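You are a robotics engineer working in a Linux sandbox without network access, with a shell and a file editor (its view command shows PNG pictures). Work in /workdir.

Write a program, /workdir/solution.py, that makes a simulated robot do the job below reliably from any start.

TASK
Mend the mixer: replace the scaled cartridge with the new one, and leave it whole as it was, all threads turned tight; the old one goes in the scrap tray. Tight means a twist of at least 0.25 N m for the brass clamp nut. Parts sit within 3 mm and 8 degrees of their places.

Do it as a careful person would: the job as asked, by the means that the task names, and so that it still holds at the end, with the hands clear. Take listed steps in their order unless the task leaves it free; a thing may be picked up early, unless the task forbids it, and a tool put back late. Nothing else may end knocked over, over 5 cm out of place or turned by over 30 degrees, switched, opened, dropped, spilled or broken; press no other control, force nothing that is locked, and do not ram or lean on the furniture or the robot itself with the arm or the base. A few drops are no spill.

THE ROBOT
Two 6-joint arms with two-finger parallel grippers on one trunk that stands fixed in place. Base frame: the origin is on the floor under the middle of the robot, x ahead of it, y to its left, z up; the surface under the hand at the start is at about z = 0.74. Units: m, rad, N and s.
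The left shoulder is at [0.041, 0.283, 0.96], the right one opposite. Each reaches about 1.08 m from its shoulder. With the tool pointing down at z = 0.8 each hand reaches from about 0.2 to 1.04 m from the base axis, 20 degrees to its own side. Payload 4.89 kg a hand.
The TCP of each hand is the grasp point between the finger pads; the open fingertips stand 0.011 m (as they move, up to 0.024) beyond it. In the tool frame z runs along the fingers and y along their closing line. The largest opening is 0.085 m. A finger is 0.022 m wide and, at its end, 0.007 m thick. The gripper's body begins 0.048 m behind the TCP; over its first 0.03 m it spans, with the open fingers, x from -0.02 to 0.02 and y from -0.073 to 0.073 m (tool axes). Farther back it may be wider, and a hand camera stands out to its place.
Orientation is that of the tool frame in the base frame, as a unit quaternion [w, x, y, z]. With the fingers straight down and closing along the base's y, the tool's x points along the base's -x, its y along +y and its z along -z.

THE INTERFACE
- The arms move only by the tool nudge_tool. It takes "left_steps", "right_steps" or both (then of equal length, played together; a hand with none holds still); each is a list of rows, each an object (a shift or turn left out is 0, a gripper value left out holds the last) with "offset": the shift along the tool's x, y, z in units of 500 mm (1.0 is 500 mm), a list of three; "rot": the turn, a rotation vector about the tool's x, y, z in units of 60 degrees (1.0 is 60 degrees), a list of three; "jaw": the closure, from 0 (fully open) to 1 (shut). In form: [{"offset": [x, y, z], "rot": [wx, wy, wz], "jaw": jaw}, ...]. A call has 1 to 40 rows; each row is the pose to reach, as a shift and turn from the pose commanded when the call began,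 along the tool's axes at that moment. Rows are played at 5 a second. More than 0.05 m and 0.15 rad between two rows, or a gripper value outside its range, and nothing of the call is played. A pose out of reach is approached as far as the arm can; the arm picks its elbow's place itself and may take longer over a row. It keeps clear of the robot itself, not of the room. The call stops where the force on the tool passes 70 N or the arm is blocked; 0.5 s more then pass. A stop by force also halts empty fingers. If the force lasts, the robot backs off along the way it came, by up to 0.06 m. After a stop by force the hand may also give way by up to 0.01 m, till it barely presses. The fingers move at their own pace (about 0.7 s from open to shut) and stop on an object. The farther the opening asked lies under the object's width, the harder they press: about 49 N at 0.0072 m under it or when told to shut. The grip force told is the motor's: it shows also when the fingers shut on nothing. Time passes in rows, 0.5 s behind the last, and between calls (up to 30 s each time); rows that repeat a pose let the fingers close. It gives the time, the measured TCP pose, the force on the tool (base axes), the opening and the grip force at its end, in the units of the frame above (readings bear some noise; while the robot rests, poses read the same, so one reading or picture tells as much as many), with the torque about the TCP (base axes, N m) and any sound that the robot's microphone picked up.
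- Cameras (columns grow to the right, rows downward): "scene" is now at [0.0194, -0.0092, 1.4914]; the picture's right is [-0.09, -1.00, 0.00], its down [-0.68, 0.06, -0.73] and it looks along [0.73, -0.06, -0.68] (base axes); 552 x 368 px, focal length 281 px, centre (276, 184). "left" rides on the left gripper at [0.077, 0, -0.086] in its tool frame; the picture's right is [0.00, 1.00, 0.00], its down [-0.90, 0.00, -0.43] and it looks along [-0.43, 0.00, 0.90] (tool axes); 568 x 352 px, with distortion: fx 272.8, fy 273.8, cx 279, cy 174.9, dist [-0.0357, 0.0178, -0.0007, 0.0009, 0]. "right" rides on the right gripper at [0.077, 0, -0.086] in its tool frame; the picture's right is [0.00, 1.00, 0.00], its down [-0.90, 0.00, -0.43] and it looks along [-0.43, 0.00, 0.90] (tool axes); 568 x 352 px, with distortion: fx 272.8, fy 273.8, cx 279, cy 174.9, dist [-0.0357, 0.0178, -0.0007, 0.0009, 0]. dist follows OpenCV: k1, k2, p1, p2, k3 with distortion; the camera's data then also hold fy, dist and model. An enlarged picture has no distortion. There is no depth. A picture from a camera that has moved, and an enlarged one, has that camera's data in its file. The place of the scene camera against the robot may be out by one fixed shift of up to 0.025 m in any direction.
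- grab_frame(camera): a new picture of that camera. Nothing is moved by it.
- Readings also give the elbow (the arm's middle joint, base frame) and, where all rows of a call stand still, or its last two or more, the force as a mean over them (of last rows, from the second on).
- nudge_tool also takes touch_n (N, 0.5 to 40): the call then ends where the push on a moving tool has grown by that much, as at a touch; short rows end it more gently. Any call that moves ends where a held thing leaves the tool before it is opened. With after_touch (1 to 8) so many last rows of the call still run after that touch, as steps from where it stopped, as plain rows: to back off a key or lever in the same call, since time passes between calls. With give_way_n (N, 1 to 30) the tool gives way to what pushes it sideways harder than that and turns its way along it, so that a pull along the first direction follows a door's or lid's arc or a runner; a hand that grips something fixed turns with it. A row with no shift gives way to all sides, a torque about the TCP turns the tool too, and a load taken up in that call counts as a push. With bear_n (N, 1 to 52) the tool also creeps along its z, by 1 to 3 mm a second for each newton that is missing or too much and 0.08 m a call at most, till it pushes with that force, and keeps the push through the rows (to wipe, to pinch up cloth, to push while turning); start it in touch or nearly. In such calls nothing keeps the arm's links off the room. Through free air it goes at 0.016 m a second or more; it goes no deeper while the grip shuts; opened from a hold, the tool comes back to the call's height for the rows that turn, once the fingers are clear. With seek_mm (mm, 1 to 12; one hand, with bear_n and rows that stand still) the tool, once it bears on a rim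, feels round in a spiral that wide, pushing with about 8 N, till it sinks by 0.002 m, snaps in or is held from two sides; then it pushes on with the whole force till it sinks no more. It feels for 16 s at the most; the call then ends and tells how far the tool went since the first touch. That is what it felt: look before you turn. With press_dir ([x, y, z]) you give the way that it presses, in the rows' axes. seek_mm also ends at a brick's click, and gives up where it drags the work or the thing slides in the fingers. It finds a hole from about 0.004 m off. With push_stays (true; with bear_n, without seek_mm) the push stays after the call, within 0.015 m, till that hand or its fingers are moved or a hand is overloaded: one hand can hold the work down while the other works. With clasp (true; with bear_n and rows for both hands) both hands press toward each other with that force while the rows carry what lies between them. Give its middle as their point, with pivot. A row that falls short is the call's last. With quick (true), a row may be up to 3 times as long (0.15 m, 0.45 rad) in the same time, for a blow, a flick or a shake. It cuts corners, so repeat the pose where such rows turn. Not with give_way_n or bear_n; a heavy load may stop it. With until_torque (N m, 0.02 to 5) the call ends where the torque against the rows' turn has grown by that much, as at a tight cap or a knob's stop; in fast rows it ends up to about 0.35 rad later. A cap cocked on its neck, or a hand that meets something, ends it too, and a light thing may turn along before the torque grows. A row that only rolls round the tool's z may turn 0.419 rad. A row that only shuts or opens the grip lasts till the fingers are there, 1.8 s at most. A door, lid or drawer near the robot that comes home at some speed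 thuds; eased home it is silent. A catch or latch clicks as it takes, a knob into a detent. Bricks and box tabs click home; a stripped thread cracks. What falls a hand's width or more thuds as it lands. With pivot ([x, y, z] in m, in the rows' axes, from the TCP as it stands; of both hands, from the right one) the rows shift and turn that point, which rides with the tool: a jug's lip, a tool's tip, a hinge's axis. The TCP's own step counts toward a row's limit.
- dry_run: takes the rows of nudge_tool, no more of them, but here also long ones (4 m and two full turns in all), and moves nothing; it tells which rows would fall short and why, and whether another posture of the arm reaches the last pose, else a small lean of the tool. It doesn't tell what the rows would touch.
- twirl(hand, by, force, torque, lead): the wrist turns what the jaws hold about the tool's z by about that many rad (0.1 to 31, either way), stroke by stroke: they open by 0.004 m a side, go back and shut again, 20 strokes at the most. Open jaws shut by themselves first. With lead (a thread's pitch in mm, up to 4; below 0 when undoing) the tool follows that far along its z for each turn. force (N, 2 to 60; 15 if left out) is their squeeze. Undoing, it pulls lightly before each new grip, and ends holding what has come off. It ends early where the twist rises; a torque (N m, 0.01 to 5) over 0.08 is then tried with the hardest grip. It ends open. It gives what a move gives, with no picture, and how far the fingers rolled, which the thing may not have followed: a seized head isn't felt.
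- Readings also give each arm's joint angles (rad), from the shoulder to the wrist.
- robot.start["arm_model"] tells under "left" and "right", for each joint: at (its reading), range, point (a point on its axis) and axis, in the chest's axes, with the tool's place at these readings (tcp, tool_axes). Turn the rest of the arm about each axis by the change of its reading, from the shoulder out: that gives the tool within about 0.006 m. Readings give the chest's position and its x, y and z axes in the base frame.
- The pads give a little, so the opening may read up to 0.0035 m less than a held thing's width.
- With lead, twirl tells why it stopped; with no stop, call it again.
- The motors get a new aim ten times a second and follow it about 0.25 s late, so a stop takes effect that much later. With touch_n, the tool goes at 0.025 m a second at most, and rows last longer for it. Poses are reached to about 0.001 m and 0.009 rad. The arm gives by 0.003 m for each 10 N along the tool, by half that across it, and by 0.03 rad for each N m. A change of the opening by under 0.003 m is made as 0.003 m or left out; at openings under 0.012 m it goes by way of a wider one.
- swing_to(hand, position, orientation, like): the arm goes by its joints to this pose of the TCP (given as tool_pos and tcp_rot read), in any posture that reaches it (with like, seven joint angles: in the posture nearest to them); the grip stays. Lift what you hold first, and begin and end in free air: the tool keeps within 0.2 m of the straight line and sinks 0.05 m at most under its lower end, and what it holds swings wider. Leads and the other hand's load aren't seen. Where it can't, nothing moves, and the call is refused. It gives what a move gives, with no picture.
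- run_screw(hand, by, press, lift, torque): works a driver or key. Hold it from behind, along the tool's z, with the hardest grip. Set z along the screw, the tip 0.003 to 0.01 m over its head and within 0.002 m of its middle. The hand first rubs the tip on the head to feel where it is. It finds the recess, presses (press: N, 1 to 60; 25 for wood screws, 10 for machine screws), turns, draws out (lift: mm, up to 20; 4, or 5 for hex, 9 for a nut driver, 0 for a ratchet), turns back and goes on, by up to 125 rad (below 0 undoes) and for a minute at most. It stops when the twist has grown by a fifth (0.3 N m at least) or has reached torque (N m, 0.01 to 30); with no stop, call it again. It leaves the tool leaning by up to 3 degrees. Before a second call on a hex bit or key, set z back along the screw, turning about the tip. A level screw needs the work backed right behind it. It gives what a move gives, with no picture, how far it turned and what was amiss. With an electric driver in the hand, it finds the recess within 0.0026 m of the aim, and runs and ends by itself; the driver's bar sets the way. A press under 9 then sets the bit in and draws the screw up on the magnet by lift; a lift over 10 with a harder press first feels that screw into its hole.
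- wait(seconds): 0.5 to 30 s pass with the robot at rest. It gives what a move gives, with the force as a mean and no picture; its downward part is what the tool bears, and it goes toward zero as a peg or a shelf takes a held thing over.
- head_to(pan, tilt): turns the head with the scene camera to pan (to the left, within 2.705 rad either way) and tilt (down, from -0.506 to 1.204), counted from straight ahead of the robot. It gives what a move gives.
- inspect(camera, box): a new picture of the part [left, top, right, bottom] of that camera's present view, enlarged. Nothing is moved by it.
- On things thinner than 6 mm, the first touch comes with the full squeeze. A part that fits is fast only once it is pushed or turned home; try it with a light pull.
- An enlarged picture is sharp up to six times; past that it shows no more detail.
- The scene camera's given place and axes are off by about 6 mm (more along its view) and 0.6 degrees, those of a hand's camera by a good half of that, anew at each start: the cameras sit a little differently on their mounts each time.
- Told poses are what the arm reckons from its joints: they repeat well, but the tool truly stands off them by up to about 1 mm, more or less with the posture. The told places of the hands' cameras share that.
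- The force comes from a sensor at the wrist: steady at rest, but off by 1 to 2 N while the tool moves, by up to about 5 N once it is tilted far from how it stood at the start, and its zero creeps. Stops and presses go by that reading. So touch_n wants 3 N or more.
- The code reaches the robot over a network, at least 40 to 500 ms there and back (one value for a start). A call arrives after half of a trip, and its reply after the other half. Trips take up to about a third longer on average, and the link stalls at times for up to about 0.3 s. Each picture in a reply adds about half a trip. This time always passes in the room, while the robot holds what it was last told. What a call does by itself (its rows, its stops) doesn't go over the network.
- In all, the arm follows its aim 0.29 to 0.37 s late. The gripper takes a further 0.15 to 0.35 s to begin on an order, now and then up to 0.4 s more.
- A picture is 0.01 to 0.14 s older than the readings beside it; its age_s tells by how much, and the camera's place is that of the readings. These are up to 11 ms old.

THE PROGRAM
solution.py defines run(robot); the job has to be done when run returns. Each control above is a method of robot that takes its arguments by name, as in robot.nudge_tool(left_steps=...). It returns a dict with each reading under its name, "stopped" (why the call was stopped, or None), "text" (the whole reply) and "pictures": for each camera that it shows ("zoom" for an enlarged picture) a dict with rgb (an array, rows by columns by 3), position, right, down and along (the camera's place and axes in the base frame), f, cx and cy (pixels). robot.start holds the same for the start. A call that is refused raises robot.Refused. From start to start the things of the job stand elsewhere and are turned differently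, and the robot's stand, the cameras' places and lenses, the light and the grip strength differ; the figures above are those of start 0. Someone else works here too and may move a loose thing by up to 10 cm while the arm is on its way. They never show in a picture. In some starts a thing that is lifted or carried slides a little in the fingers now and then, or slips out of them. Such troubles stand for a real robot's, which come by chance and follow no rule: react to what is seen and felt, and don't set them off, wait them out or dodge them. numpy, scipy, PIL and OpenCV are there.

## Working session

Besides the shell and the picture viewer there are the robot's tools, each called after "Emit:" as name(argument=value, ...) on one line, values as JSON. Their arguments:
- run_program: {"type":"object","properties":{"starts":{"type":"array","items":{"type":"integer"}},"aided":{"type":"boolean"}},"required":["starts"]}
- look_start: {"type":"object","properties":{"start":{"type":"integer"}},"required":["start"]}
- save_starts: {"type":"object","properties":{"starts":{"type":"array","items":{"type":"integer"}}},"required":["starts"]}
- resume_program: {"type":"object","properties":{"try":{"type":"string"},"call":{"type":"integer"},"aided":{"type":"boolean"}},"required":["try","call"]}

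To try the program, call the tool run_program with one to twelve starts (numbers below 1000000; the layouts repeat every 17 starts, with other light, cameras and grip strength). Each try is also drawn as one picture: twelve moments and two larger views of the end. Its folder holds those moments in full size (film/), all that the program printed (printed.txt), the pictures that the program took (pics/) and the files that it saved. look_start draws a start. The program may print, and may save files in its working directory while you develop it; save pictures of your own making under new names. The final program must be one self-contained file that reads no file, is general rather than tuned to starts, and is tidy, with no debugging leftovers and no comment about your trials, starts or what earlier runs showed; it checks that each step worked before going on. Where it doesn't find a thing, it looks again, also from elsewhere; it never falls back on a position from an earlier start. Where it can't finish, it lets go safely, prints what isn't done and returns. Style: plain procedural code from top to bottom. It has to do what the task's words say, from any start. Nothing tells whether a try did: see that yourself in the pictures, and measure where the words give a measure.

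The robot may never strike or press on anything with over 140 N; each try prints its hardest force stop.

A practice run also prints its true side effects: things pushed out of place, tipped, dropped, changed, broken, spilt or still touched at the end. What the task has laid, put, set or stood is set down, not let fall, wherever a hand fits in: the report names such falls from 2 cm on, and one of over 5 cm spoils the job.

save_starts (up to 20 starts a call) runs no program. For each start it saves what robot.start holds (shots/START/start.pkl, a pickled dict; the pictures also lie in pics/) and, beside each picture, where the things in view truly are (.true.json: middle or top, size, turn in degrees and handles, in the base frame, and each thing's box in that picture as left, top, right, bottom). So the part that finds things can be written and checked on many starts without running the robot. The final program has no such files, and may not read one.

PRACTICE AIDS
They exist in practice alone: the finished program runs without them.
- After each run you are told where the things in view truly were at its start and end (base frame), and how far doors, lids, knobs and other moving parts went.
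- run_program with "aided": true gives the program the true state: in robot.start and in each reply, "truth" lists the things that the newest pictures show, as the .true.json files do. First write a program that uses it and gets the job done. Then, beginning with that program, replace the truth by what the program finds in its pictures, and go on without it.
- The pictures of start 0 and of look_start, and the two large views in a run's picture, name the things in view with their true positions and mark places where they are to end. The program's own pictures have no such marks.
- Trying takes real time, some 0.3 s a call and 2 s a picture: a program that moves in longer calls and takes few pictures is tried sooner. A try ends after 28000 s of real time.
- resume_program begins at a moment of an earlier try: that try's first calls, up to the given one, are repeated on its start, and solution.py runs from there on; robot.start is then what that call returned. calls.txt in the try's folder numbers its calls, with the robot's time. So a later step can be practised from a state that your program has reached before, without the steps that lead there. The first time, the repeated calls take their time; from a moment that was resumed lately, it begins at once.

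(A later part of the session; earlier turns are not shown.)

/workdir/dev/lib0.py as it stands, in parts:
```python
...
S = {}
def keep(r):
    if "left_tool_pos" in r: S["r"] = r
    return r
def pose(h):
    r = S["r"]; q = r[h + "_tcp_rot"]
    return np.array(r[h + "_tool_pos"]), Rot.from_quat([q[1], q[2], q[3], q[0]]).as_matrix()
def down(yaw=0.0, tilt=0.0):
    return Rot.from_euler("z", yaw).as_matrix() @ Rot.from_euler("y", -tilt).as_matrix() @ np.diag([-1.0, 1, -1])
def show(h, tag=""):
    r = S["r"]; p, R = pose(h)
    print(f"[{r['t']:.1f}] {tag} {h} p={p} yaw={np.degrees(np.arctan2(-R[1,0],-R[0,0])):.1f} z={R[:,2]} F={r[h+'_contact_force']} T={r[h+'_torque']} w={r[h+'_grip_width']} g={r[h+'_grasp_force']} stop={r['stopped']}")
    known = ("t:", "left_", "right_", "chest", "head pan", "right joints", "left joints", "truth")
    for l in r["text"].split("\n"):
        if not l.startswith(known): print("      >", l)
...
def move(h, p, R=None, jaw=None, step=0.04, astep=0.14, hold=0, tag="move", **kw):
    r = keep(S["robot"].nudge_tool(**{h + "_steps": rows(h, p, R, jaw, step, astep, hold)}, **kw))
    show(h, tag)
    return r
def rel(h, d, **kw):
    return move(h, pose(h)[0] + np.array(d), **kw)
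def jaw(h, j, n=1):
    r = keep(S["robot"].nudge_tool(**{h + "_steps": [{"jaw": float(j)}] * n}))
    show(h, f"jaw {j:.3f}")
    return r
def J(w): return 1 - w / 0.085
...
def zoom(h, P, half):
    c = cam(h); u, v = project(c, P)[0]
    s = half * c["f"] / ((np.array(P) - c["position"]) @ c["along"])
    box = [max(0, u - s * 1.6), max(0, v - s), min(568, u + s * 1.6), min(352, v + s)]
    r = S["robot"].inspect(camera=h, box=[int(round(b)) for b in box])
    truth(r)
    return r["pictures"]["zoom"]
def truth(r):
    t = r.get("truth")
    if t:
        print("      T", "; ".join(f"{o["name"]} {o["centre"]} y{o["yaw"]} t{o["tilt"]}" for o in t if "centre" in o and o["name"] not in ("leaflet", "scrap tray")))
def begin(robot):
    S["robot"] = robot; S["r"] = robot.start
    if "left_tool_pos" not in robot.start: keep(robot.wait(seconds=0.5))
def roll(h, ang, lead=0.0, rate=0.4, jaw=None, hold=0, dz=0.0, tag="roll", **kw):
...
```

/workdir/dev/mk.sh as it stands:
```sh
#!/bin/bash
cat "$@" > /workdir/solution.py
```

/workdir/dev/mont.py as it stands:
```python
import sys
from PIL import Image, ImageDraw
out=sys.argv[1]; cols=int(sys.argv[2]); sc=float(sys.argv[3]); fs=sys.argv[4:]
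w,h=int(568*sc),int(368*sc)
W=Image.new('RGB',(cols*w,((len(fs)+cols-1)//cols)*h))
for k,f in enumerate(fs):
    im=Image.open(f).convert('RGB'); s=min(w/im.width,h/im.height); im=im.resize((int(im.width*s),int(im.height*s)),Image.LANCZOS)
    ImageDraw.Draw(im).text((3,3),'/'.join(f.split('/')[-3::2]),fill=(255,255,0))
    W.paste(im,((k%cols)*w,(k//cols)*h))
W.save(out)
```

Emit:
resume_program(try="runs/005_start0", call=50, aided=true)

```text
start 0: the program ran to its end; ended at 105 s after 21 calls; force stops 0; side effects: mixer nut is still touched; picture: runs/006_start0/film.png
truly, at the start (base frame, m): new cartridge middle [0.657, -0.191, 0.773], turned 171.0 degrees; dome cover middle [0.8, -0.09, 0.841], turned -90.0 degrees; tap lever middle [0.768, -0.09, 0.881], turned -90.0 degrees; scrap tray top [0.792, 0.143, 0.744], turned -101.0 degrees
truly, at the end (base frame, m): new cartridge middle [0.657, -0.191, 0.773], turned 171.0 degrees; brass clamp nut middle [0.8, -0.09, 0.844], turned 112.0 degrees; dome cover middle [0.75, -0.33, 0.761], turned -89.0 degrees; tap lever middle [0.587, -0.33, 0.759], turned -90.0 degrees; scaled cartridge middle [0.798, -0.09, 0.851], turned -90.0 degrees; scrap tray top [0.792, 0.143, 0.744], turned -101.0 degrees; scrap tray middle [0.792, 0.143, 0.751], turned -101.0 degrees; leaflet middle [1.103, -0.112, 0.873], turned -96.0 degrees
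-0.0907  0.8471] yaw=104.4 z=[ 0.0009  0.0044 -1.    ] F=[0.4, 0.3, -0.2] T=[-0.03, 0.08, 0.01] w=0.066 g=0.0 stop=None
[84.0] roll 4.00 j7=2.429 right p=[ 0.8005 -0.0905  0.8467] yaw=-124.8 z=[ 0.0026  0.0036 -1.    ] F=[0.0, 0.3, -0.1] T=[-0.04, -0.02, -0.02] w=0.066 g=0.2 stop=None
[86.2] jaw 1.000 right p=[ 0.8001 -0.0893  0.8468] yaw=-124.6 z=[ 0.0008  0.0027 -1.    ] F=[-3.0, 2.8, -0.1] T=[-0.03, -0.26, -0.05] w=0.0508 g=47.9 stop=None
[88.3] roll -2.00 j7=0.429 right p=[ 0.7999 -0.0896  0.8472] yaw=-10.1 z=[-0.0058  0.0025 -1.    ] F=[-2.9, 0.6, 1.5] T=[-0.41, 0.28, -0.03] w=0.0508 g=48.0 stop=None
[90.5] roll -2.00 j7=-1.573 right p=[ 0.7998 -0.0897  0.848 ] yaw=104.5 z=[-0.0035  0.0053 -1.    ] F=[-4.6, 0.6, 2.0] T=[-0.18, 0.5, -0.01] w=0.0508 g=48.0 stop=None
      T new cartridge [0.657, -0.191, 0.773] y171.0 t0; brass clamp nut [0.8, -0.09, 0.843] y-116.0 t0; dome cover [0.75, -0.33, 0.761] y-89.0 t0; tap lever [0.587, -0.33, 0.759] y-90.0 t0; scaled cartridge [0.798, -0.09, 0.851] y-90.0 t0
[91.9] pull right p=[ 0.7998 -0.0897  0.848 ] yaw=104.5 z=[-0.0051  0.0065 -1.    ] F=[-5.6, 0.0, -4.5] T=[0.11, -0.57, 0.04] w=0.0508 g=47.9 stop=None
[93.3] back right p=[ 0.7998 -0.0897  0.848 ] yaw=104.5 z=[-0.0023  0.0068 -1.    ] F=[-3.9, 0.7, 0.1] T=[-0.15, 0.79, 0.02] w=0.0508 g=47.6 stop=None
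[94.6] jaw 0.224 right p=[ 0.8001 -0.0898  0.8478] yaw=104.5 z=[ 0.0065  0.0051 -1.    ] F=[0.1, 0.2, -0.2] T=[-0.02, 0.03, -0.01] w=0.066 g=0.1 stop=None
[97.4] roll 4.00 j7=2.429 right p=[ 0.8001 -0.0901  0.8481] yaw=-124.8 z=[ 0.0018  0.0009 -1.    ] F=[0.5, 0.0, 0.1] T=[0.01, 0.1, -0.01] w=0.066 g=0.1 stop=None
[99.5] jaw 1.000 right p=[ 0.7998 -0.0896  0.8484] yaw=-124.6 z=[ 0.0026  0.0036 -1.    ] F=[-1.7, 2.1, 1.8] T=[0.09, 0.23, 0.03] w=0.0508 g=48.5 stop=None
[101.7] roll -2.00 j7=0.431 right p=[ 0.7999 -0.0897  0.8491] yaw=-10.2 z=[ 0.0002  0.002  -1.    ] F=[-2.9, 0.1, 2.3] T=[-0.01, 0.18, -0.06] w=0.0508 g=48.3 stop=None
[103.8] roll -2.00 j7=-1.569 right p=[ 0.8001 -0.0897  0.8496] yaw=104.4 z=[ 0. -0. -1.] F=[-3.4, -0.3, 2.5] T=[0.06, 0.01, -0.05] w=0.0508 g=48.5 stop=None
      T new cartridge [0.657, -0.191, 0.773] y171.0 t0; brass clamp nut [0.8, -0.09, 0.844] y112.0 t0; dome cover [0.75, -0.33, 0.761] y-89.0 t0; tap lever [0.587, -0.33, 0.759] y-90.0 t0; scaled cartridge [0.798, -0.09, 0.851] y-90.0 t0
[105.4] pull right p=[ 0.8001 -0.0897  0.8496] yaw=104.5 z=[ 0. -0. -1.] F=[-2.8, 0.1, -1.3] T=[0.05, -0.06, -0.05] w=0.0508 g=47.8 stop=None
```

```bash
cd /workdir/dev; head -8 ../runs/006_start0/printed.txt | cut -c1-200; tail -2 ../runs/006_start0/calls.txt; 
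python3 - <<'E'
import re
s=open('lib0.py').read()
s=s.replace('''{o["centre"]} y{o["yaw"]} t{o["tilt"]}" for o in t if "centre" in o and o["name"] not in ("leaflet", "scrap tray")''','''{o["centre"]} y{o["yaw"]} t{o["tilt"]}" for o in t if "centre" in o and o["name"] not in ("leaflet", "scrap tray") and S.setdefault("seen", {}).get(o["name"]) != (o["centre"], o["yaw"], o["tilt"]) and not S["seen"].update({o["name"]: (o["centre"], o["yaw"], o["tilt"])})''')
s=s.replace("stop={r['stopped']}","{(r['stopped'] or '')[:110]}").replace('"right joints", "left joints", "truth")','"right joints", "left joints", "truth", "stopped")')
open('lib0.py','w').write(s)
E
cat > e4.py <<'E'
def run(robot):
    begin(robot)
    M = np.array([0.8, -0.09, 0.0]); h="right"
    for s in range(6):
        jaw(h, J(0.066))
        roll(h, 3.0 if s else 4.0)
        jaw(h, 1.0)
        roll(h, -3.0, lead=0.002, hold=2)
        truth(robot.inspect(camera="scene", box=[235, 130, 327, 192]))
        z0 = pose(h)[0][2]
        r = keep(robot.nudge_tool(right_steps=[{"offset":[0,0,-0.004/0.5]}]*3)); show(h, "pull")
        if pose(h)[0][2] > z0+0.002: break
        r = keep(robot.nudge_tool(right_steps=[{"offset":[0,0,0.004/0.5]}]*3))
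    truth(robot.inspect(camera="scene", box=[235, 130, 327, 192]))
    rel(h, [0,0,0.06], step=0.01)
    truth(robot.inspect(camera="scene", box=[235, 130, 327, 192]))
    robot.grab_frame(camera=h)
E
./mk.sh lib0.py e4.py
```

```text
[72.7] roll -0.03 j7=0.218 right p=[ 0.8    -0.0897  0.8467] yaw=1.9 z=[ 0.0039  0.0041 -1.    ] F=[-4.2, -0.3, 2.4] T=[-0.05, -0.11, 0.03] w=0.0508 g=47.6 stop=None
[74.0] roll -0.03 j7=0.188 right p=[ 0.8    -0.0896  0.8467] yaw=3.6 z=[ 0.0018  0.0061 -1.    ] F=[-3.7, 0.4, 1.6] T=[-0.18, -0.15, 0.04] w=0.0508 g=47.5 stop=None
[75.3] roll -0.03 j7=0.162 right p=[ 0.8001 -0.0896  0.8467] yaw=5.2 z=[-0.0022  0.0039 -1.    ] F=[-3.9, -1.2, 1.7] T=[0.54, 0.22, 0.0] w=0.0508 g=46.9 stop=None
[76.7] roll -0.03 j7=0.133 right p=[ 0.8001 -0.0896  0.8466] yaw=6.9 z=[-0.0021  0.0019 -1.    ] F=[0.7, 2.4, 0.1] T=[-0.42, -0.14, 0.05] w=0.0508 g=47.3 stop=None
[78.0] roll -0.20 j7=-0.073 right p=[ 0.8001 -0.0896  0.8467] yaw=18.8 z=[-0.0003  0.002  -1.    ] F=[-0.2, 0.2, 0.6] T=[0.77, 0.25, 0.0] w=0.0508 g=47.8 stop=None
[79.9] roll -1.50 j7=-1.574 right p=[ 0.7999 -0.0895  0.8471] yaw=104.7 z=[-0.0004  0.0028 -1.    ] F=[-0.3, 4.0, 0.0] T=[-0.14, 0.27, -0.04] w=0.0508 g=47.7 stop=None
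[81.3] jaw 0.224 right p=[ 0.8004 -0.0907  0.8471] yaw=104.4 z=[ 0.0009  0.0044 -1.    ] F=[0.4, 0.3, -0.2] T=[-0.03, 0.08, 0.01] w=0.066 g=0.0 stop=None
[84.0] roll 4.00 j7=2.429 right p=[ 0.8005 -0.0905  0.8467] yaw=-124.8 z=[ 0.0026  0.0036 -1.    ] F=[0.0, 0.3, -0.1] T=[-0.04, -0.02, -0.02] w=0.066 g=0.2 stop=None
70 104.0 s inspect
71 105.4 s nudge_tool
```

Emit:
resume_program(try="runs/006_start0", call=69, aided=true)

```text
start 0: the program ran to its end; ended at 141 s after 24 calls; force stops 0; side effects: mixer nut is still touched; picture: runs/007_start0/film.png
truly, at the start (base frame, m): new cartridge middle [0.657, -0.191, 0.773], turned 171.0 degrees; dome cover middle [0.8, -0.09, 0.841], turned -90.0 degrees; tap lever middle [0.768, -0.09, 0.881], turned -90.0 degrees; scrap tray top [0.792, 0.143, 0.744], turned -101.0 degrees
truly, at the end (base frame, m): new cartridge middle [0.657, -0.191, 0.773], turned 171.0 degrees; brass clamp nut middle [0.8, -0.09, 0.911], turned -92.0 degrees; dome cover middle [0.75, -0.33, 0.761], turned -89.0 degrees; tap lever middle [0.587, -0.33, 0.759], turned -90.0 degrees; scaled cartridge middle [0.798, -0.09, 0.851], turned -90.0 degrees; scrap tray top [0.792, 0.143, 0.744], turned -101.0 degrees; scrap tray middle [0.792, 0.143, 0.751], turned -101.0 degrees; leaflet middle [1.103, -0.112, 0.873], turned -96.0 degrees
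489] yaw=-124.7 z=[-0.0028  0.0053 -1.    ] F=[-2.5, 2.7, -0.2] T=[0.01, 0.07, 0.01] w=0.0504 g=48.0 
[113.3] roll -3.00 j7=-0.565 right p=[ 0.8001 -0.0898  0.8499] yaw=47.0 z=[ 0.0008 -0.0018 -1.    ] F=[-4.1, 2.8, 0.7] T=[-0.36, -0.06, 0.03] w=0.0504 g=48.0 
      T new cartridge [0.657, -0.191, 0.773] y171.0 t0; brass clamp nut [0.8, -0.09, 0.845] y-76.0 t0; dome cover [0.75, -0.33, 0.761] y-89.0 t0; tap lever [0.587, -0.33, 0.759] y-90.0 t0; scaled cartridge [0.798, -0.09, 0.851] y-90.0 t0
[114.8] pull right p=[ 0.8001 -0.0899  0.85  ] yaw=47.0 z=[ 0.0002  0.0045 -1.    ] F=[-6.6, 4.0, -6.0] T=[0.15, 0.25, 0.04] w=0.0504 g=48.4 
[118.0] jaw 0.224 right p=[ 0.8003 -0.0898  0.8503] yaw=47.0 z=[ 0.0013  0.0071 -1.    ] F=[0.4, 0.7, 0.1] T=[-0.08, 0.07, 0.02] w=0.0656 g=0.1 
[120.3] roll 3.00 j7=2.429 right p=[ 0.8006 -0.0903  0.8499] yaw=-124.7 z=[ 0.0018  0.0009 -1.    ] F=[0.5, 0.3, 0.0] T=[-0.03, 0.09, 0.01] w=0.066 g=0.1 
[122.5] jaw 1.000 right p=[ 0.7998 -0.0894  0.8501] yaw=-124.6 z=[-0.0019  0.0035 -1.    ] F=[-2.6, 0.8, 0.7] T=[-0.07, 0.1, -0.01] w=0.0504 g=47.9 
[125.2] roll -3.00 j7=-0.576 right p=[ 0.8001 -0.0897  0.8509] yaw=47.4 z=[-0.0006  0.0063 -1.    ] F=[-8.5, 3.5, 2.9] T=[0.23, 0.57, 0.01] w=0.0504 g=48.6 
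      T brass clamp nut [0.8, -0.09, 0.846] y96.0 t0
[126.7] pull right p=[ 0.8    -0.0897  0.851 ] yaw=47.3 z=[-0.0006  0.0063 -1.    ] F=[-10.8, 4.7, -3.5] T=[-0.84, -0.78, 0.03] w=0.0504 g=48.5 
[129.8] jaw 0.224 right p=[ 0.8    -0.0897  0.851 ] yaw=47.2 z=[ 0.0013  0.0071 -1.    ] F=[0.2, 0.6, 0.4] T=[-0.09, 0.04, 0.0] w=0.0664 g=0.1 
[132.1] roll 3.00 j7=2.435 right p=[ 0.8005 -0.09    0.8511] yaw=-125.0 z=[ 0.0018  0.0009 -1.    ] F=[0.2, 0.2, -0.2] T=[-0.03, 0.04, -0.01] w=0.0664 g=0.2 
[134.3] jaw 1.000 right p=[ 0.8001 -0.0896  0.8511] yaw=-124.9 z=[-0.0009  0.0018 -1.    ] F=[-2.5, 2.9, -0.1] T=[-0.08, 0.01, -0.03] w=0.0508 g=47.8 
[137.1] roll -3.00 j7=-0.571 right p=[ 0.8003 -0.0898  0.8523] yaw=47.0 z=[-0.0032  0.0073 -1.    ] F=[-2.5, 0.7, 1.3] T=[-0.09, 0.03, 0.0] w=0.0508 g=47.8 
      T brass clamp nut [0.8, -0.09, 0.847] y-92.0 t0
[138.8] pull right p=[ 0.8004 -0.0898  0.8558] yaw=47.0 z=[-0.0014  0.0081 -1.    ] F=[0.2, 0.4, -0.9] T=[-0.02, 0.01, 0.01] w=0.0508 g=47.7 
      T brass clamp nut [0.8, -0.09, 0.851] y-92.0 t1
[140.9] move right p=[ 0.8002 -0.0898  0.9157] yaw=47.0 z=[-0.0014  0.0081 -1.    ] F=[0.4, -0.6, -1.4] T=[0.1, 0.09, 0.02] w=0.0508 g=47.9 
      T brass clamp nut [0.8, -0.09, 0.911] y-92.0 t1
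```

```bash
cd /workdir/dev; tail -2 ../runs/007_start0/calls.txt; 
cat > e5.py <<'E'
def run(robot):
    begin(robot)
    M = np.array([0.8, -0.09, 0.0]); h="right"
    L = np.array([0.87, -0.33, 0.0])
    rel(h, [0,0,0.02])
    move(h, L + [0, 0, 0.94], down(0))
    move(h, L + [0, 0, 0.775], down(0))
    move(h, L + [0, 0, 0.75], down(0), step=0.002, touch_n=4)
    jaw(h, 0.0)
    rel(h, [0, 0, 0.08])
    truth(robot.grab_frame(camera=h))
    rel(h, [0, 0, 0.1])
    move(h, M + [-0.06, 0, 0.92], down(0, 0.5))
    zoom(h, M + [0, 0, 0.85], 0.04)
    move(h, M + [0, 0, 0.92], down(0))
    zoom(h, M + [0, 0, 0.85], 0.04)
    move(h, M + [0, 0, 0.853], down(0), step=0.02)
    jaw(h, 1.0)
    robot.grab_frame(camera=h)
    truth(robot.inspect(camera="scene", box=[235, 130, 327, 192]))
    for k in range(3):
        keep(robot.nudge_tool(right_steps=[{"offset":[0,0,-0.003/0.5]}]*3)); show(h, "pull")
    rel(h, [0, 0, 0.06], step=0.01)
    robot.grab_frame(camera=h)
    truth(robot.inspect(camera="scene", box=[235, 130, 327, 192]))
    move(h, [0.78, 0.13, 0.93], down(0))
    move(h, [0.78, 0.13, 0.80], down(0))
    move(h, [0.78, 0.13, 0.76], down(0), step=0.002, touch_n=4)
    jaw(h, J(0.055))
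    rel(h, [0, 0, 0.16])
    truth(robot.grab_frame(camera=h))
    move(h, M + [0.07, 0, 0.87+0.04], down(0))
    zoom(h, M + [0, 0, 0.83], 0.035)
    move(h, M + [0.0, 0, 0.87], down(0))
    zoom(h, M + [0, 0, 0.83], 0.035)
    move(h, M + [0.0, 0, 0.87], down(np.pi/2))
    zoom(h, M + [0, 0, 0.83], 0.035)
    truth(robot.inspect(camera="scene", box=[258, 160, 300, 188]))
E
./mk.sh lib0.py e5.py
```

```text
92 141.0 s inspect
93 141.1 s grab_frame
```

Emit:
resume_program(try="runs/007_start0", call=91, aided=true)

```text
start 0: the program ran to its end; ended at 179 s after 35 calls; force stops 3, the hardest at 104 N; side effects: none; picture: runs/008_start0/film.png
truly, at the start (base frame, m): new cartridge middle [0.657, -0.191, 0.773], turned 171.0 degrees; dome cover middle [0.8, -0.09, 0.841], turned -90.0 degrees; tap lever middle [0.768, -0.09, 0.881], turned -90.0 degrees; scrap tray top [0.792, 0.143, 0.744], turned -101.0 degrees
truly, at the end (base frame, m): new cartridge middle [0.657, -0.191, 0.773], turned 171.0 degrees; brass clamp nut middle [0.87, -0.331, 0.756], turned -138.0 degrees; dome cover middle [0.75, -0.33, 0.761], turned -89.0 degrees; tap lever middle [0.587, -0.33, 0.759], turned -90.0 degrees; scaled cartridge middle [0.798, -0.09, 0.851], turned -90.0 degrees; scrap tray top [0.792, 0.143, 0.744], turned -101.0 degrees; scrap tray middle [0.792, 0.143, 0.751], turned -101.0 degrees; leaflet middle [1.103, -0.112, 0.873], turned -96.0 degrees
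1.1, 5.3, -4.6] T=[-0.76, 0.06, -0.54] w=0.0424 g=48.8 
[163.3] pull right p=[ 0.7998 -0.0896  0.853 ] yaw=-0.0 z=[ 0.     0.006 -1.   ] F=[4.0, 7.4, -12.0] T=[-0.46, -0.06, 0.03] w=0.0424 g=49.0 
[164.6] pull right p=[ 0.7995 -0.0895  0.8532] yaw=-0.0 z=[ 0.     0.006 -1.   ] F=[5.0, 4.7, -18.1] T=[1.4, -0.21, 0.53] w=0.0424 g=49.0 
[166.2] move right p=[ 0.7995 -0.0895  0.8534] yaw=-0.1 z=[-0.006  0.004 -1.   ] F=[7.4, 1.7, -6.9] T=[0.74, -0.25, 0.3] w=0.0424 g=48.2 stopped in row 5 (right hand): the force on the tool passed its limit at 84 N (the readings are from after the
      > stops so far: 1, the hardest at 84 N
      T 
[167.7] move right p=[ 0.8    -0.0892  0.8529] yaw=-0.5 z=[-0.0141 -0.0239 -0.9996] F=[1.9, -6.3, 0.6] T=[0.81, -0.08, 0.31] w=0.0424 g=48.3 stopped in row 3 (right hand): the force on the tool passed its limit at 86 N (the readings are from after the
      > stops so far: 2, the hardest at 86 N
[168.8] move right p=[ 0.8005 -0.0876  0.8512] yaw=-1.8 z=[-0.0215 -0.1036 -0.9944] F=[-0.7, -5.8, 0.6] T=[-0.53, 0.2, -0.02] w=0.0428 g=49.2 stopped in row 3 (right hand): the force on the tool passed its limit at 104 N (the readings are from after th
      > stops so far: 3, the hardest at 104 N
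[169.8] move right p=[ 0.8005 -0.0876  0.8513] yaw=-1.8 z=[-0.0215 -0.1036 -0.9944] F=[0.5, -2.6, 0.6] T=[1.26, -0.06, 0.4] w=0.0428 g=48.8 stopped in row 2 (right hand): the force on the tool changed by as much as was asked; the commanded pose now l
      > stops so far: 3, the hardest at 104 N
[171.2] jaw 0.353 right p=[ 0.8016 -0.087   0.8522] yaw=-1.7 z=[-0.0251 -0.0796 -0.9965] F=[0.3, 0.1, -0.5] T=[0.0, 0.04, 0.0] w=0.0556 g=0.0 
      > stops so far: 3, the hardest at 104 N
[172.7] move right p=[ 0.8007 -0.0868  1.0116] yaw=-1.7 z=[-0.0251 -0.0776 -0.9967] F=[-0.4, 0.0, -0.2] T=[0.03, -0.05, 0.01] w=0.0556 g=0.0 
      > stops so far: 3, the hardest at 104 N
      T 
[174.3] move right p=[ 0.8702 -0.0903  0.9107] yaw=0.0 z=[ 0.002 -0.004 -1.   ] F=[0.4, 0.1, 0.4] T=[0.01, 0.03, -0.01] w=0.0556 g=0.0 
      > stops so far: 3, the hardest at 104 N
      T 
[175.8] move right p=[ 0.7999 -0.0902  0.8701] yaw=0.0 z=[ 0.006 -0.004 -1.   ] F=[0.1, 0.4, 0.5] T=[-0.02, 0.01, 0.01] w=0.0556 g=0.1 
      > stops so far: 3, the hardest at 104 N
      T 
[179.1] move right p=[ 0.8001 -0.0898  0.8698] yaw=90.2 z=[-0.0028  0.0057 -1.    ] F=[0.5, 0.1, 0.2] T=[0.0, 0.07, 0.0] w=0.0556 g=0.0 
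      > stops so far: 3, the hardest at 104 N
      T 
      T
```

```bash
cd /workdir; grep -n "" runs/008_start0/calls.txt | sed -n '92,110p' | tr '\n' ';'; head -9 runs/008_start0/printed.txt | cut -c1-170; python3 dev/mont.py pics/m.png 3 1 $(ls runs/008_start0/pics/*.png | tail -12 | head -5)  $(ls runs/008_start0/pics/*.png | tail -1)
```

```text
92:92 141.8 s nudge_tool;93:93 144.0 s nudge_tool;94:94 145.7 s nudge_tool;95:95 148.1 s nudge_tool;96:96 149.7 s nudge_tool;97:97 150.8 s nudge_tool;98:98 150.9 s grab_frame;99:99 152.3 s nudge_tool;100:100 154.4 s nudge_tool;101:101 154.6 s inspect;102:102 156.2 s nudge_tool;103:103 156.2 s inspect;104:104 157.8 s nudge_tool;105:105 160.2 s nudge_tool;106:106 160.3 s grab_frame;107:107 160.4 s inspect;108:108 161.9 s nudge_tool;109:109 163.3 s nudge_tool;110:110 164.6 s nudge_tool;[141.8] move right p=[ 0.8001 -0.0899  0.9358] yaw=47.0 z=[-0.0014  0.0081 -1.    ] F=[0.0, 0.1, -0.9] T=[-0.02, -0.02, 0.0] w=0.0508 g=47.1 
[144.0] move right p=[ 0.8704 -0.3295  0.9411] yaw=0.1 z=[ 0.006 -0.006 -1.   ] F=[0.6, 0.0, -1.2] T=[0.02, 0.11, -0.01] w=0.0508 g=47.1 
[145.7] move right p=[ 0.8696 -0.3301  0.7753] yaw=0.1 z=[-0.002  0.002 -1.   ] F=[0.7, 0.2, -0.5] T=[-0.02, 0.1, 0.01] w=0.0508 g=47.6 
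[148.1] move right p=[ 0.8701 -0.33    0.7616] yaw=0.1 z=[-0.002  0.002 -1.   ] F=[-0.3, 0.0, 0.8] T=[0.06, -0.05, 0.0] w=0.0508 g=47.9 stopped in row 9 (right hand): the
[149.7] jaw 0.000 right p=[ 0.87   -0.33    0.7615] yaw=0.1 z=[-0.002  0.002 -1.   ] F=[-0.7, -0.3, 0.2] T=[0.1, -0.09, -0.01] w=0.0848 g=0.2 
[150.8] move right p=[ 0.8701 -0.33    0.8413] yaw=0.1 z=[-0.     0.002 -1.   ] F=[0.3, -0.2, -0.7] T=[0.05, 0.06, -0.01] w=0.0848 g=0.2 
      T new cartridge [0.657, -0.191, 0.773] y171.0 t0; brass clamp nut [0.87, -0.331, 0.756] y-138.0 t0; dome cover [0.75, -0.33, 0.761] y-89.0 t0; tap lever [0.587, -0.
[152.3] move right p=[ 0.8697 -0.3299  0.9422] yaw=0.1 z=[-0.     0.002 -1.   ] F=[0.6, 0.3, 0.1] T=[-0.03, 0.1, 0.01] w=0.0848 g=0.1 
[154.4] move right p=[ 0.741  -0.0897  0.919 ] yaw=-0.1 z=[ 0.4753 -0.0024 -0.8798] F=[1.8, 0.0, 0.3] T=[0.05, 0.22, 0.0] w=0.0848 g=0.1 
```

View /workdir/pics/m.png

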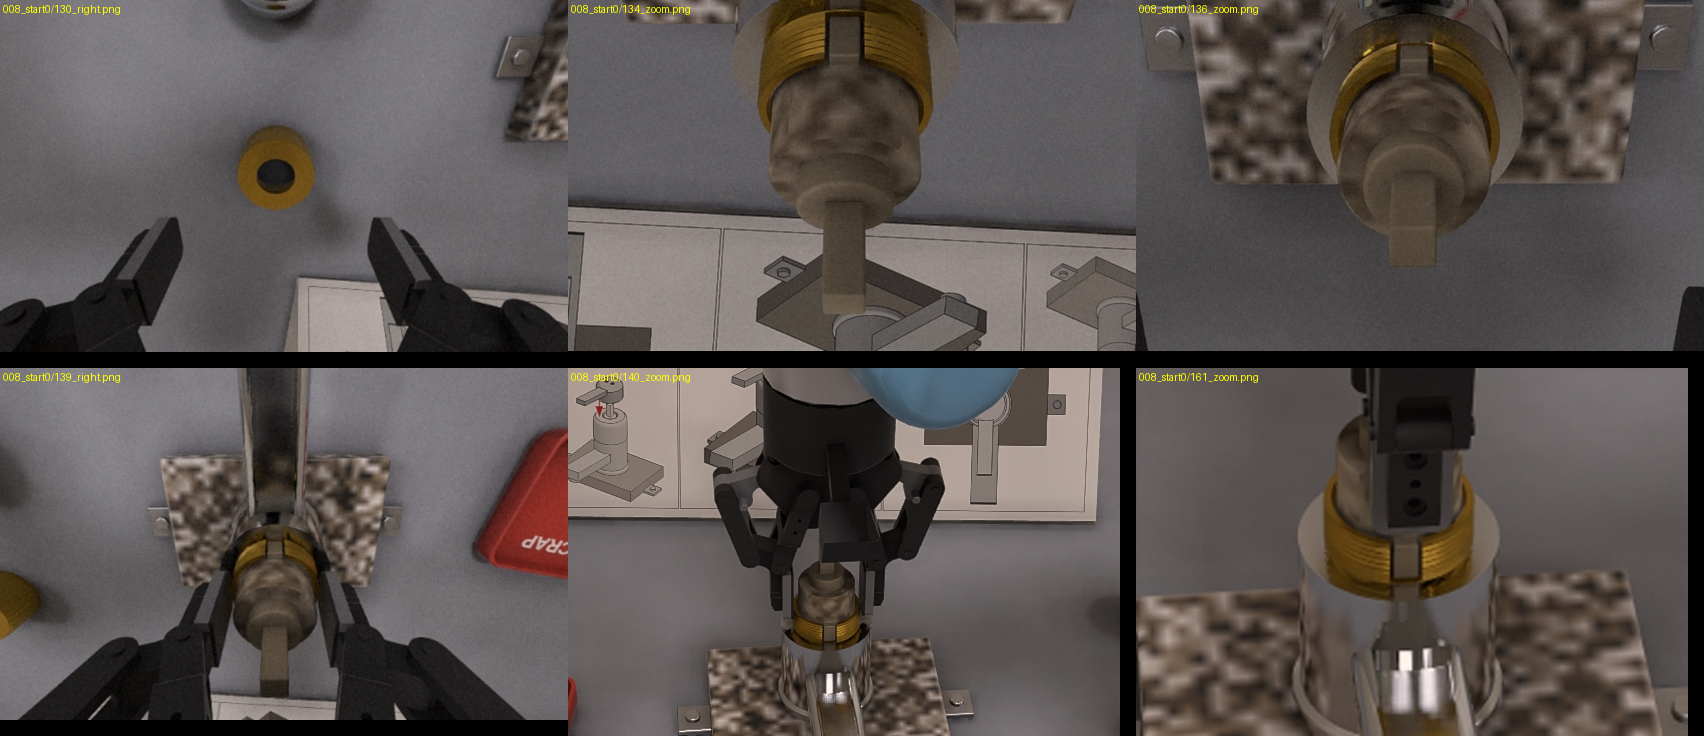

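```bash
cd /workdir/dev; 
cat > e5.py <<'E'
def run(robot):
    begin(robot)
    M = np.array([0.8, -0.09, 0.0]); h="right"
    move(h, M + [0, 0, 0.861], down(0), step=0.02)
    jaw(h, 1.0)
    robot.grab_frame(camera=h)
    z0 = pose(h)[0][2]
    for k in range(6):
        keep(robot.nudge_tool(right_steps=[{"offset":[0,0,-0.003/0.5]}]*3)); show(h, "pull")
        if pose(h)[0][2] > z0 + 0.003: break
    else: return
    rel(h, [0, 0, 0.06], step=0.01)
    robot.grab_frame(camera=h)
    truth(robot.inspect(camera="scene", box=[235, 130, 327, 192]))
    move(h, [0.78, 0.13, 0.93], down(0))
    move(h, [0.78, 0.13, 0.80], down(0))
    move(h, [0.78, 0.13, 0.76], down(0), step=0.002, touch_n=4)
    jaw(h, J(0.055))
    rel(h, [0, 0, 0.16])
    truth(robot.grab_frame(camera=h))
    jaw(h, 0)
    move(h, M + [0.07, 0, 0.87+0.04], down(0))
    zoom(h, M + [0, 0, 0.83], 0.035)
    move(h, M + [0.0, 0, 0.87], down(0))
    zoom(h, M + [0, 0, 0.83], 0.035)
    move(h, M + [0.0, 0, 0.87], down(np.pi/2))
    zoom(h, M + [0, 0, 0.83], 0.035)
    rel(h, [0, 0, 0.08])
    C = np.array([0.657, -0.191, 0])
    move(h, C + [0.0, 0, 0.95], down(0))
    move(h, C + [0.0, 0, 0.86], down(0))
    zoom(h, C + [0, 0, 0.775], 0.04)
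    move(h, C + [0.0, 0, 0.82], down(np.radians(-99)))
    zoom(h, C + [0, 0, 0.775], 0.04)
E
./mk.sh lib0.py e5.py
```

```text
(no output)
```

Emit:
resume_program(try="runs/008_start0", call=102, aided=true)

```text
start 0: the program ran to its end; ended at 192 s after 27 calls; force stops 0; side effects: none; picture: runs/009_start0/film.png
truly, at the start (base frame, m): new cartridge middle [0.657, -0.191, 0.773], turned 171.0 degrees; dome cover middle [0.8, -0.09, 0.841], turned -90.0 degrees; tap lever middle [0.768, -0.09, 0.881], turned -90.0 degrees; scrap tray top [0.792, 0.143, 0.744], turned -101.0 degrees
truly, at the end (base frame, m): new cartridge middle [0.685, -0.235, 0.773], turned 171.0 degrees; brass clamp nut middle [0.87, -0.331, 0.756], turned -138.0 degrees; dome cover middle [0.75, -0.33, 0.761], turned -89.0 degrees; tap lever middle [0.587, -0.33, 0.759], turned -90.0 degrees; scaled cartridge middle [0.78, 0.129, 0.777], turned -90.0 degrees; scrap tray top [0.792, 0.143, 0.744], turned -101.0 degrees; scrap tray middle [0.792, 0.143, 0.751], turned -101.0 degrees; leaflet middle [1.103, -0.112, 0.873], turned -96.0 degrees
.331, 0.756] y-138.0 t0; dome cover [0.75, -0.33, 0.761] y-89.0 t0; tap lever [0.587, -0.33, 0.759] y-90.0 t0; scaled cartridge [0.799, -0.091, 0.917] y-90.0 t0
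[167.2] move right p=[0.7786 0.1203 0.9292] yaw=0.5 z=[ 0.    -0.002 -1.   ] F=[0.2, 0.4, -1.1] T=[-0.02, 0.04, 0.0] w=0.0348 g=48.2 
      > right hand out of reach, approached as far as the arm can: row 6 (row 6: joint 3 at its end (1 is at the shoulder); short by 0.01 m and 0.0 rad)
[168.7] move right p=[0.7797 0.1299 0.8002] yaw=-0.1 z=[-0.004  0.006 -1.   ] F=[0.2, -0.1, -0.8] T=[0.04, 0.02, 0.01] w=0.0348 g=47.8 
[171.3] move right p=[0.7803 0.1298 0.7871] yaw=-0.2 z=[ 0.     0.004 -1.   ] F=[0.1, 0.3, 0.6] T=[-0.02, 0.02, 0.0] w=0.0348 g=48.3 stopped in row 10 (right hand): the force on the tool changed by as much as was asked; the commanded pose now 
[172.7] jaw 0.353 right p=[0.7803 0.1298 0.7871] yaw=-0.2 z=[ 0.     0.004 -1.   ] F=[0.3, 0.1, 0.1] T=[0.01, 0.03, 0.0] w=0.0556 g=0.1 
[174.4] move right p=[0.7787 0.1293 0.915 ] yaw=-0.1 z=[ 0.006  0.006 -1.   ] F=[-0.3, 0.3, -0.1] T=[-0.02, -0.06, -0.02] w=0.0556 g=0.0 
      > right hand out of reach, approached as far as the arm can: row 5 (row 5: joint 3 at its end (1 is at the shoulder); short by 0.033 m and 0.0 rad)
      T scaled cartridge [0.78, 0.129, 0.777] y-90.0 t0
[175.9] jaw 0.000 right p=[0.7786 0.1291 0.9149] yaw=-0.2 z=[ 0.004  0.006 -1.   ] F=[0.1, 0.6, 0.1] T=[-0.07, -0.01, -0.02] w=0.0852 g=0.1 
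[177.8] move right p=[ 0.8697 -0.0904  0.9106] yaw=-0.0 z=[ 0.    -0.002 -1.   ] F=[0.2, 0.0, 0.1] T=[0.03, 0.06, 0.0] w=0.0852 g=0.3 
      T 
[179.5] move right p=[ 0.8004 -0.0897  0.8696] yaw=-0.1 z=[ 0.004 -0.004 -1.   ] F=[0.6, 0.0, 0.5] T=[0.03, 0.09, 0.01] w=0.0852 g=0.1 
      T 
[182.8] move right p=[ 0.8003 -0.0901  0.8701] yaw=90.3 z=[-0.0014  0.0014 -1.    ] F=[0.0, 0.1, 0.2] T=[-0.01, 0.01, -0.01] w=0.0852 g=0.1 
      T 
[184.2] move right p=[ 0.7998 -0.0899  0.9502] yaw=90.3 z=[ 0. -0. -1.] F=[0.1, 0.4, -0.1] T=[-0.07, 0.05, -0.01] w=0.0852 g=0.1 
[187.3] move right p=[ 0.6574 -0.1908  0.9496] yaw=-0.1 z=[-0.002  0.008 -1.   ] F=[0.4, -0.2, 0.3] T=[0.04, 0.09, 0.0] w=0.0852 g=0.1 
[188.6] move right p=[ 0.6568 -0.1912  0.86  ] yaw=-0.0 z=[-0.004 -0.002 -1.   ] F=[0.4, -0.1, 0.3] T=[0.04, 0.06, 0.0] w=0.0852 g=0.1 
      T new cartridge [0.685, -0.235, 0.773] y171.0 t0
[192.1] move right p=[ 0.6569 -0.1914  0.8204] yaw=-99.0 z=[ 0.0011 -0.0043 -1.    ] F=[0.0, 0.5, 0.8] T=[-0.05, 0.01, 0.03] w=0.0852 g=0.1 
      T
```

```bash
cd /workdir; head -7 runs/009_start0/printed.txt | cut -c1-170; tail -3 runs/009_start0/calls.txt; python3 dev/mont.py pics/m.png 3 1 $(ls runs/009_start0/pics/*.png | tail -9)
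```

```text
[157.5] move right p=[ 0.7994 -0.0899  0.8603] yaw=-0.1 z=[ 0.004  0.002 -1.   ] F=[-0.1, -0.2, 0.6] T=[0.05, -0.02, 0.02] w=0.0848 g=0.1 
[159.9] jaw 1.000 right p=[ 0.7991 -0.0896  0.8609] yaw=-0.1 z=[ 0.004  0.002 -1.   ] F=[1.6, 2.5, 1.1] T=[0.05, 0.1, -0.01] w=0.0348 g=48.4 
[161.3] pull right p=[ 0.7991 -0.0895  0.8609] yaw=-0.1 z=[ 0.002  0.002 -1.   ] F=[0.7, 0.3, -7.2] T=[0.04, 0.06, 0.04] w=0.0348 g=48.2 
[162.7] pull right p=[ 0.7993 -0.0898  0.8644] yaw=-0.1 z=[ 0.002  0.002 -1.   ] F=[-0.3, 0.3, -8.2] T=[0.01, 0.06, 0.03] w=0.0348 g=48.4 
[164.6] move right p=[ 0.8    -0.0901  0.9267] yaw=-0.1 z=[ 0.004  0.002 -1.   ] F=[0.5, 0.1, -1.1] T=[0.02, 0.08, 0.01] w=0.0348 g=48.0 
      T new cartridge [0.657, -0.191, 0.773] y171.0 t0; brass clamp nut [0.87, -0.331, 0.756] y-138.0 t0; dome cover [0.75, -0.33, 0.761] y-89.0 t0; tap lever [0.587, -0.
[167.2] move right p=[0.7786 0.1203 0.9292] yaw=0.5 z=[ 0.    -0.002 -1.   ] F=[0.2, 0.4, -1.1] T=[-0.02, 0.04, 0.0] w=0.0348 g=48.2 
127 188.8 s inspect
128 192.1 s nudge_tool
129 192.2 s inspect
```

View /workdir/pics/m.png

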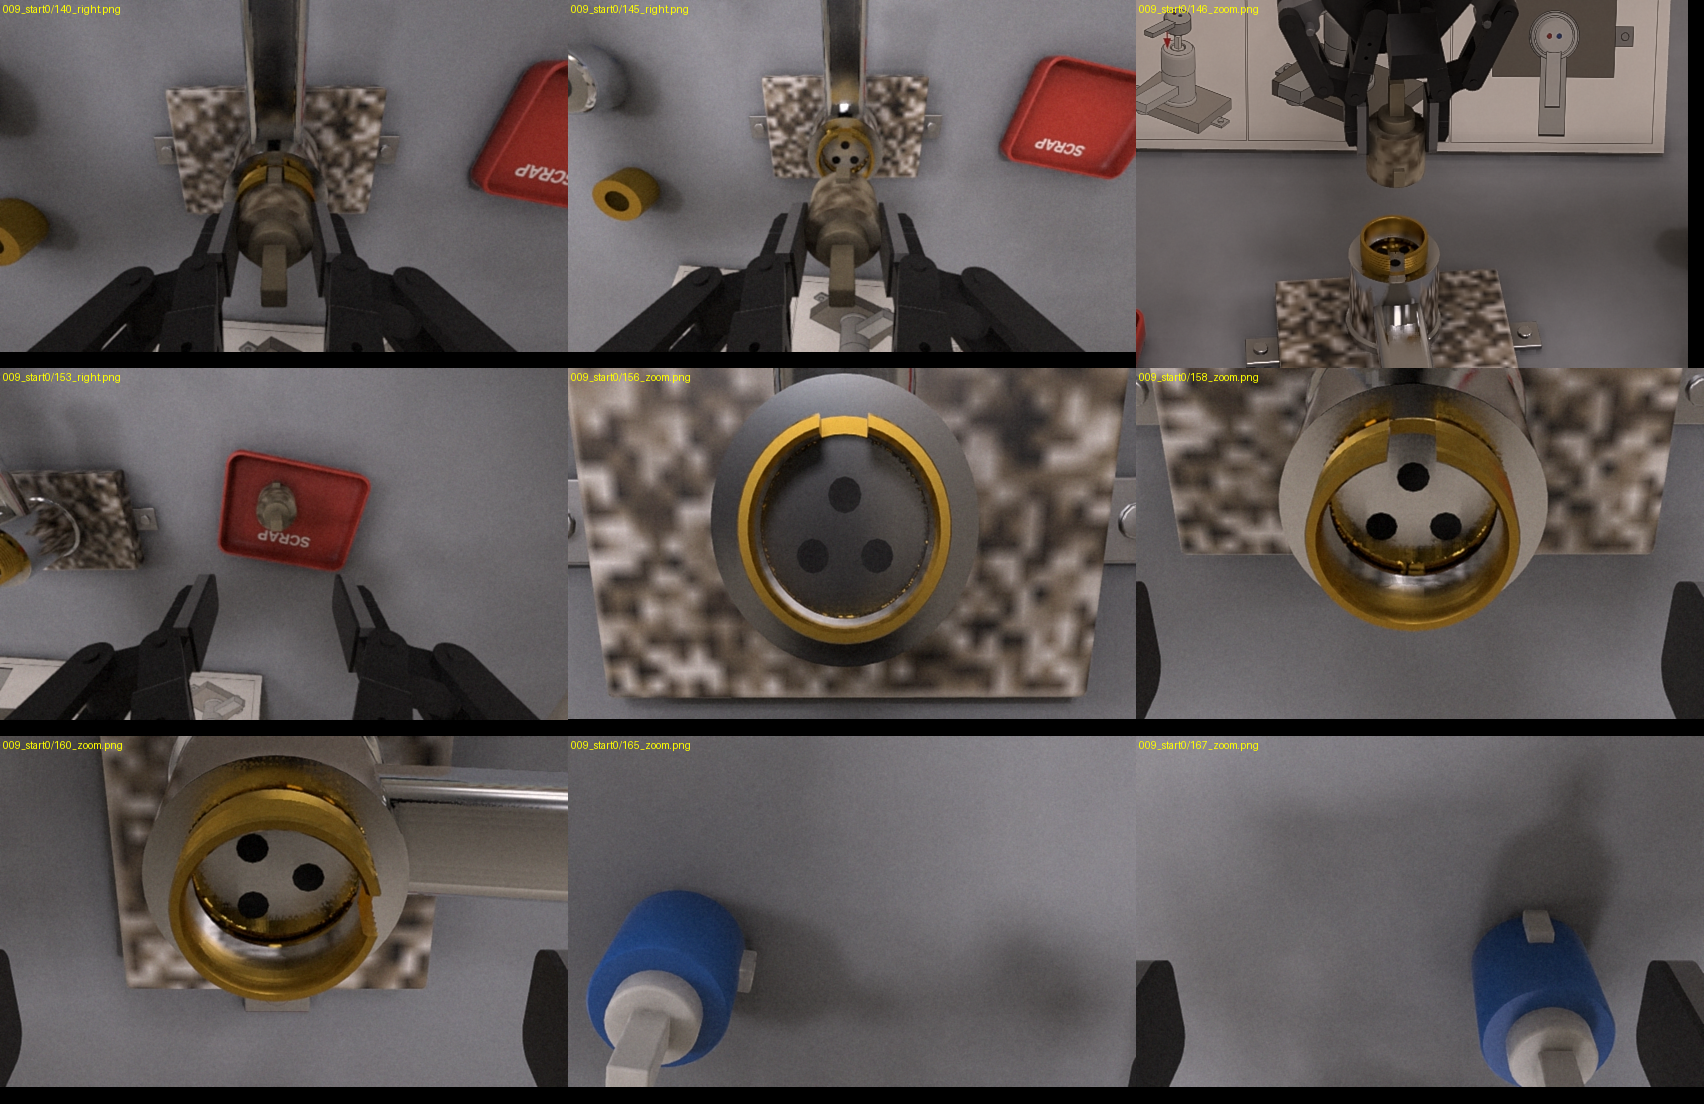

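```bash
cd /workdir/dev; 
cat > e6.py <<'E'
def run(robot):
    begin(robot)
    M = np.array([0.8, -0.09, 0.0]); h="right"
    C = np.array([0.6848, -0.2365, 0]); R = down(np.radians(-99))
    rel(h, [0,0,0.02])
    move(h, C + [0, 0, 0.84], R)
    move(h, C + [0, 0, 0.783], R, step=0.02)
    zoom(h, C + [0, 0, 0.77], 0.035)
    jaw(h, 1.0)
    zoom(h, C + [0, 0, 0.77], 0.035)
    rel(h, [0,0,0.12])
    move(h, M + [0, 0, 0.895], down(0))
    move(h, M + [0, 0, 0.883], down(0))
    zoom(h, M + [0, 0, 0.845], 0.035)
    move(h, M + [0, 0, 0.85], down(0), step=0.002, touch_n=4)
    truth(robot.inspect(camera="scene", box=[258, 160, 300, 188]))
    for k in range(5):
        r = keep(robot.nudge_tool(right_steps=[{"offset":[0,0,0.003/0.5]}]*3)); show(h, "push")
        truth(robot.inspect(camera="scene", box=[258, 160, 300, 188]))
        if r["right_contact_force"][2] > 25: break
    jaw(h, J(0.05))
    rel(h, [0,0,0.06])
    zoom(h, M + [0, 0, 0.845], 0.035)
    jaw(h, 0)
    N = np.array([0.87, -0.331, 0])
    move(h, N + [0, 0, 0.90], down(0))
    move(h, N + [0, 0, 0.82], down(0))
    zoom(h, N + [0, 0, 0.76], 0.035)
E
./mk.sh lib0.py e6.py
```

```text
(no output)
```

Emit:
resume_program(try="runs/009_start0", call=128, aided=true)

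```text
start 0: the program ran to its end; ended at 222 s after 29 calls; force stops 0; side effects: none; picture: runs/010_start0/film.png
truly, at the start (base frame, m): new cartridge middle [0.657, -0.191, 0.773], turned 171.0 degrees; dome cover middle [0.8, -0.09, 0.841], turned -90.0 degrees; tap lever middle [0.768, -0.09, 0.881], turned -90.0 degrees; scrap tray top [0.792, 0.143, 0.744], turned -101.0 degrees
truly, at the end (base frame, m): new cartridge middle [0.799, -0.09, 0.851], turned -90.0 degrees; brass clamp nut middle [0.87, -0.331, 0.756], turned -138.0 degrees; dome cover middle [0.75, -0.33, 0.761], turned -89.0 degrees; tap lever middle [0.587, -0.33, 0.759], turned -90.0 degrees; scaled cartridge middle [0.78, 0.129, 0.777], turned -90.0 degrees; scrap tray top [0.792, 0.143, 0.744], turned -101.0 degrees; leaflet middle [1.103, -0.112, 0.873], turned -96.0 degrees
 T new cartridge [0.686, -0.235, 0.773] y171.0 t0
[198.9] move right p=[ 0.6852 -0.2366  0.9035] yaw=-99.4 z=[-0.0015 -0.0013 -1.    ] F=[0.3, -0.5, -0.3] T=[0.09, 0.05, 0.01] w=0.0348 g=48.8 
[202.3] move right p=[ 0.7996 -0.0888  0.8957] yaw=-0.1 z=[-0.002  0.004 -1.   ] F=[0.4, 0.5, -0.3] T=[-0.03, 0.09, 0.02] w=0.0348 g=48.9 
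[203.2] move right p=[ 0.8002 -0.0905  0.8831] yaw=0.5 z=[ 0.004  0.002 -1.   ] F=[-0.1, -0.4, 0.3] T=[0.08, -0.03, 0.01] w=0.0348 g=48.6 
      T new cartridge [0.798, -0.091, 0.873] y-90.0 t0
[205.6] move right p=[ 0.8    -0.0901  0.8718] yaw=0.5 z=[ 0.006  0.002 -1.   ] F=[0.6, 0.4, -0.2] T=[0.03, 0.08, 0.01] w=0.0348 g=49.2 stopped in row 8 (right hand): the force on the tool changed by as much as was asked; the commanded pose now l
      T new cartridge [0.798, -0.091, 0.862] y-89.0 t0
[207.1] push right p=[ 0.7999 -0.0901  0.8718] yaw=0.5 z=[ 0.006  0.004 -1.   ] F=[-0.3, 2.5, 4.0] T=[0.02, 0.09, 0.01] w=0.0348 g=48.4 
      T 
[208.5] push right p=[ 0.8003 -0.0902  0.8695] yaw=-0.0 z=[ 0.002  0.002 -1.   ] F=[-1.2, 2.0, 6.4] T=[0.05, 0.04, -0.02] w=0.0348 g=48.4 
      T new cartridge [0.799, -0.091, 0.859] y-90.0 t0
[210.0] push right p=[ 0.8002 -0.0901  0.867 ] yaw=-0.0 z=[ 0.002  0.004 -1.   ] F=[-1.5, 2.4, 6.9] T=[0.0, 0.02, 0.01] w=0.0348 g=49.2 
      T new cartridge [0.799, -0.091, 0.857] y-90.0 t0
[211.5] push right p=[ 0.8003 -0.09    0.8641] yaw=-0.0 z=[ 0.002  0.004 -1.   ] F=[-1.4, 1.6, 6.5] T=[0.1, 0.07, 0.02] w=0.0348 g=49.2 
      T new cartridge [0.799, -0.091, 0.854] y-90.0 t0
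[212.9] push right p=[ 0.8002 -0.0899  0.8613] yaw=-0.0 z=[ 0.002  0.004 -1.   ] F=[-0.5, 2.7, 6.9] T=[-0.03, 0.19, 0.04] w=0.0348 g=48.6 
      T new cartridge [0.799, -0.091, 0.851] y-90.0 t0
[215.1] jaw 0.412 right p=[ 0.8002 -0.0898  0.8613] yaw=-0.0 z=[ 0.002  0.002 -1.   ] F=[0.8, 0.6, 0.0] T=[-0.07, 0.14, 0.04] w=0.0504 g=0.1 
[216.2] move right p=[ 0.8002 -0.09    0.918 ] yaw=-0.0 z=[ 0.002  0.002 -1.   ] F=[0.2, 0.5, 0.4] T=[-0.06, 0.06, 0.0] w=0.0504 g=0.1 
      T new cartridge [0.799, -0.09, 0.851] y-90.0 t0
[217.9] jaw 0.000 right p=[ 0.8003 -0.0903  0.9177] yaw=-0.0 z=[ 0.     0.002 -1.   ] F=[0.1, 0.4, 0.3] T=[-0.05, 0.04, 0.0] w=0.0852 g=0.1 
[220.0] move right p=[ 0.8699 -0.3313  0.9008] yaw=0.1 z=[-0.002 -0.002 -1.   ] F=[0.3, 0.8, 0.5] T=[-0.11, 0.03, 0.01] w=0.0852 g=0.2 
[221.3] move right p=[ 0.871  -0.331   0.8197] yaw=0.1 z=[-0.002 -0.004 -1.   ] F=[0.2, 0.2, 0.0] T=[-0.03, 0.05, 0.01] w=0.0852 g=0.1 
      T
```

```bash
cd /workdir/dev; tail -1 ../runs/010_start0/calls.txt
cat > e7.py <<'E'
def run(robot):
    begin(robot)
    M = np.array([0.8, -0.09, 0.0]); h="right"
    N = np.array([0.87, -0.331, 0])
    move(h, N + [0, 0, 0.7635], down(0), step=0.02)
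    jaw(h, 1.0)
    zoom(h, N + [0, 0, 0.765], 0.035)
    rel(h, [0,0,0.155])
    move(h, M + [0, 0, 0.92], down(0))
    roll(h, -2.0)
    move(h, M + [0, 0, 0.89], step=0.01)
    move(h, M + [0, 0, 0.845], step=0.003, touch_n=4)
    truth(robot.inspect(camera="scene", box=[258, 150, 300, 178]))
    for s in range(6):
        r = roll(h, 2.0, lead=0.002, hold=2, until_torque=0.3, rate=0.2)
        if r["stopped"]: break
        r = roll(h, 2.0, lead=0.002, hold=2, until_torque=0.3, rate=0.2)
        truth(robot.inspect(camera="scene", box=[258, 150, 300, 178]))
        if r["stopped"]: break
        jaw(h, J(0.066))
        roll(h, -4.0)
        jaw(h, 1.0)
    truth(robot.inspect(camera="scene", box=[258, 150, 300, 178]))
E
./mk.sh lib0.py e7.py
```

```text
157 221.4 s inspect
```

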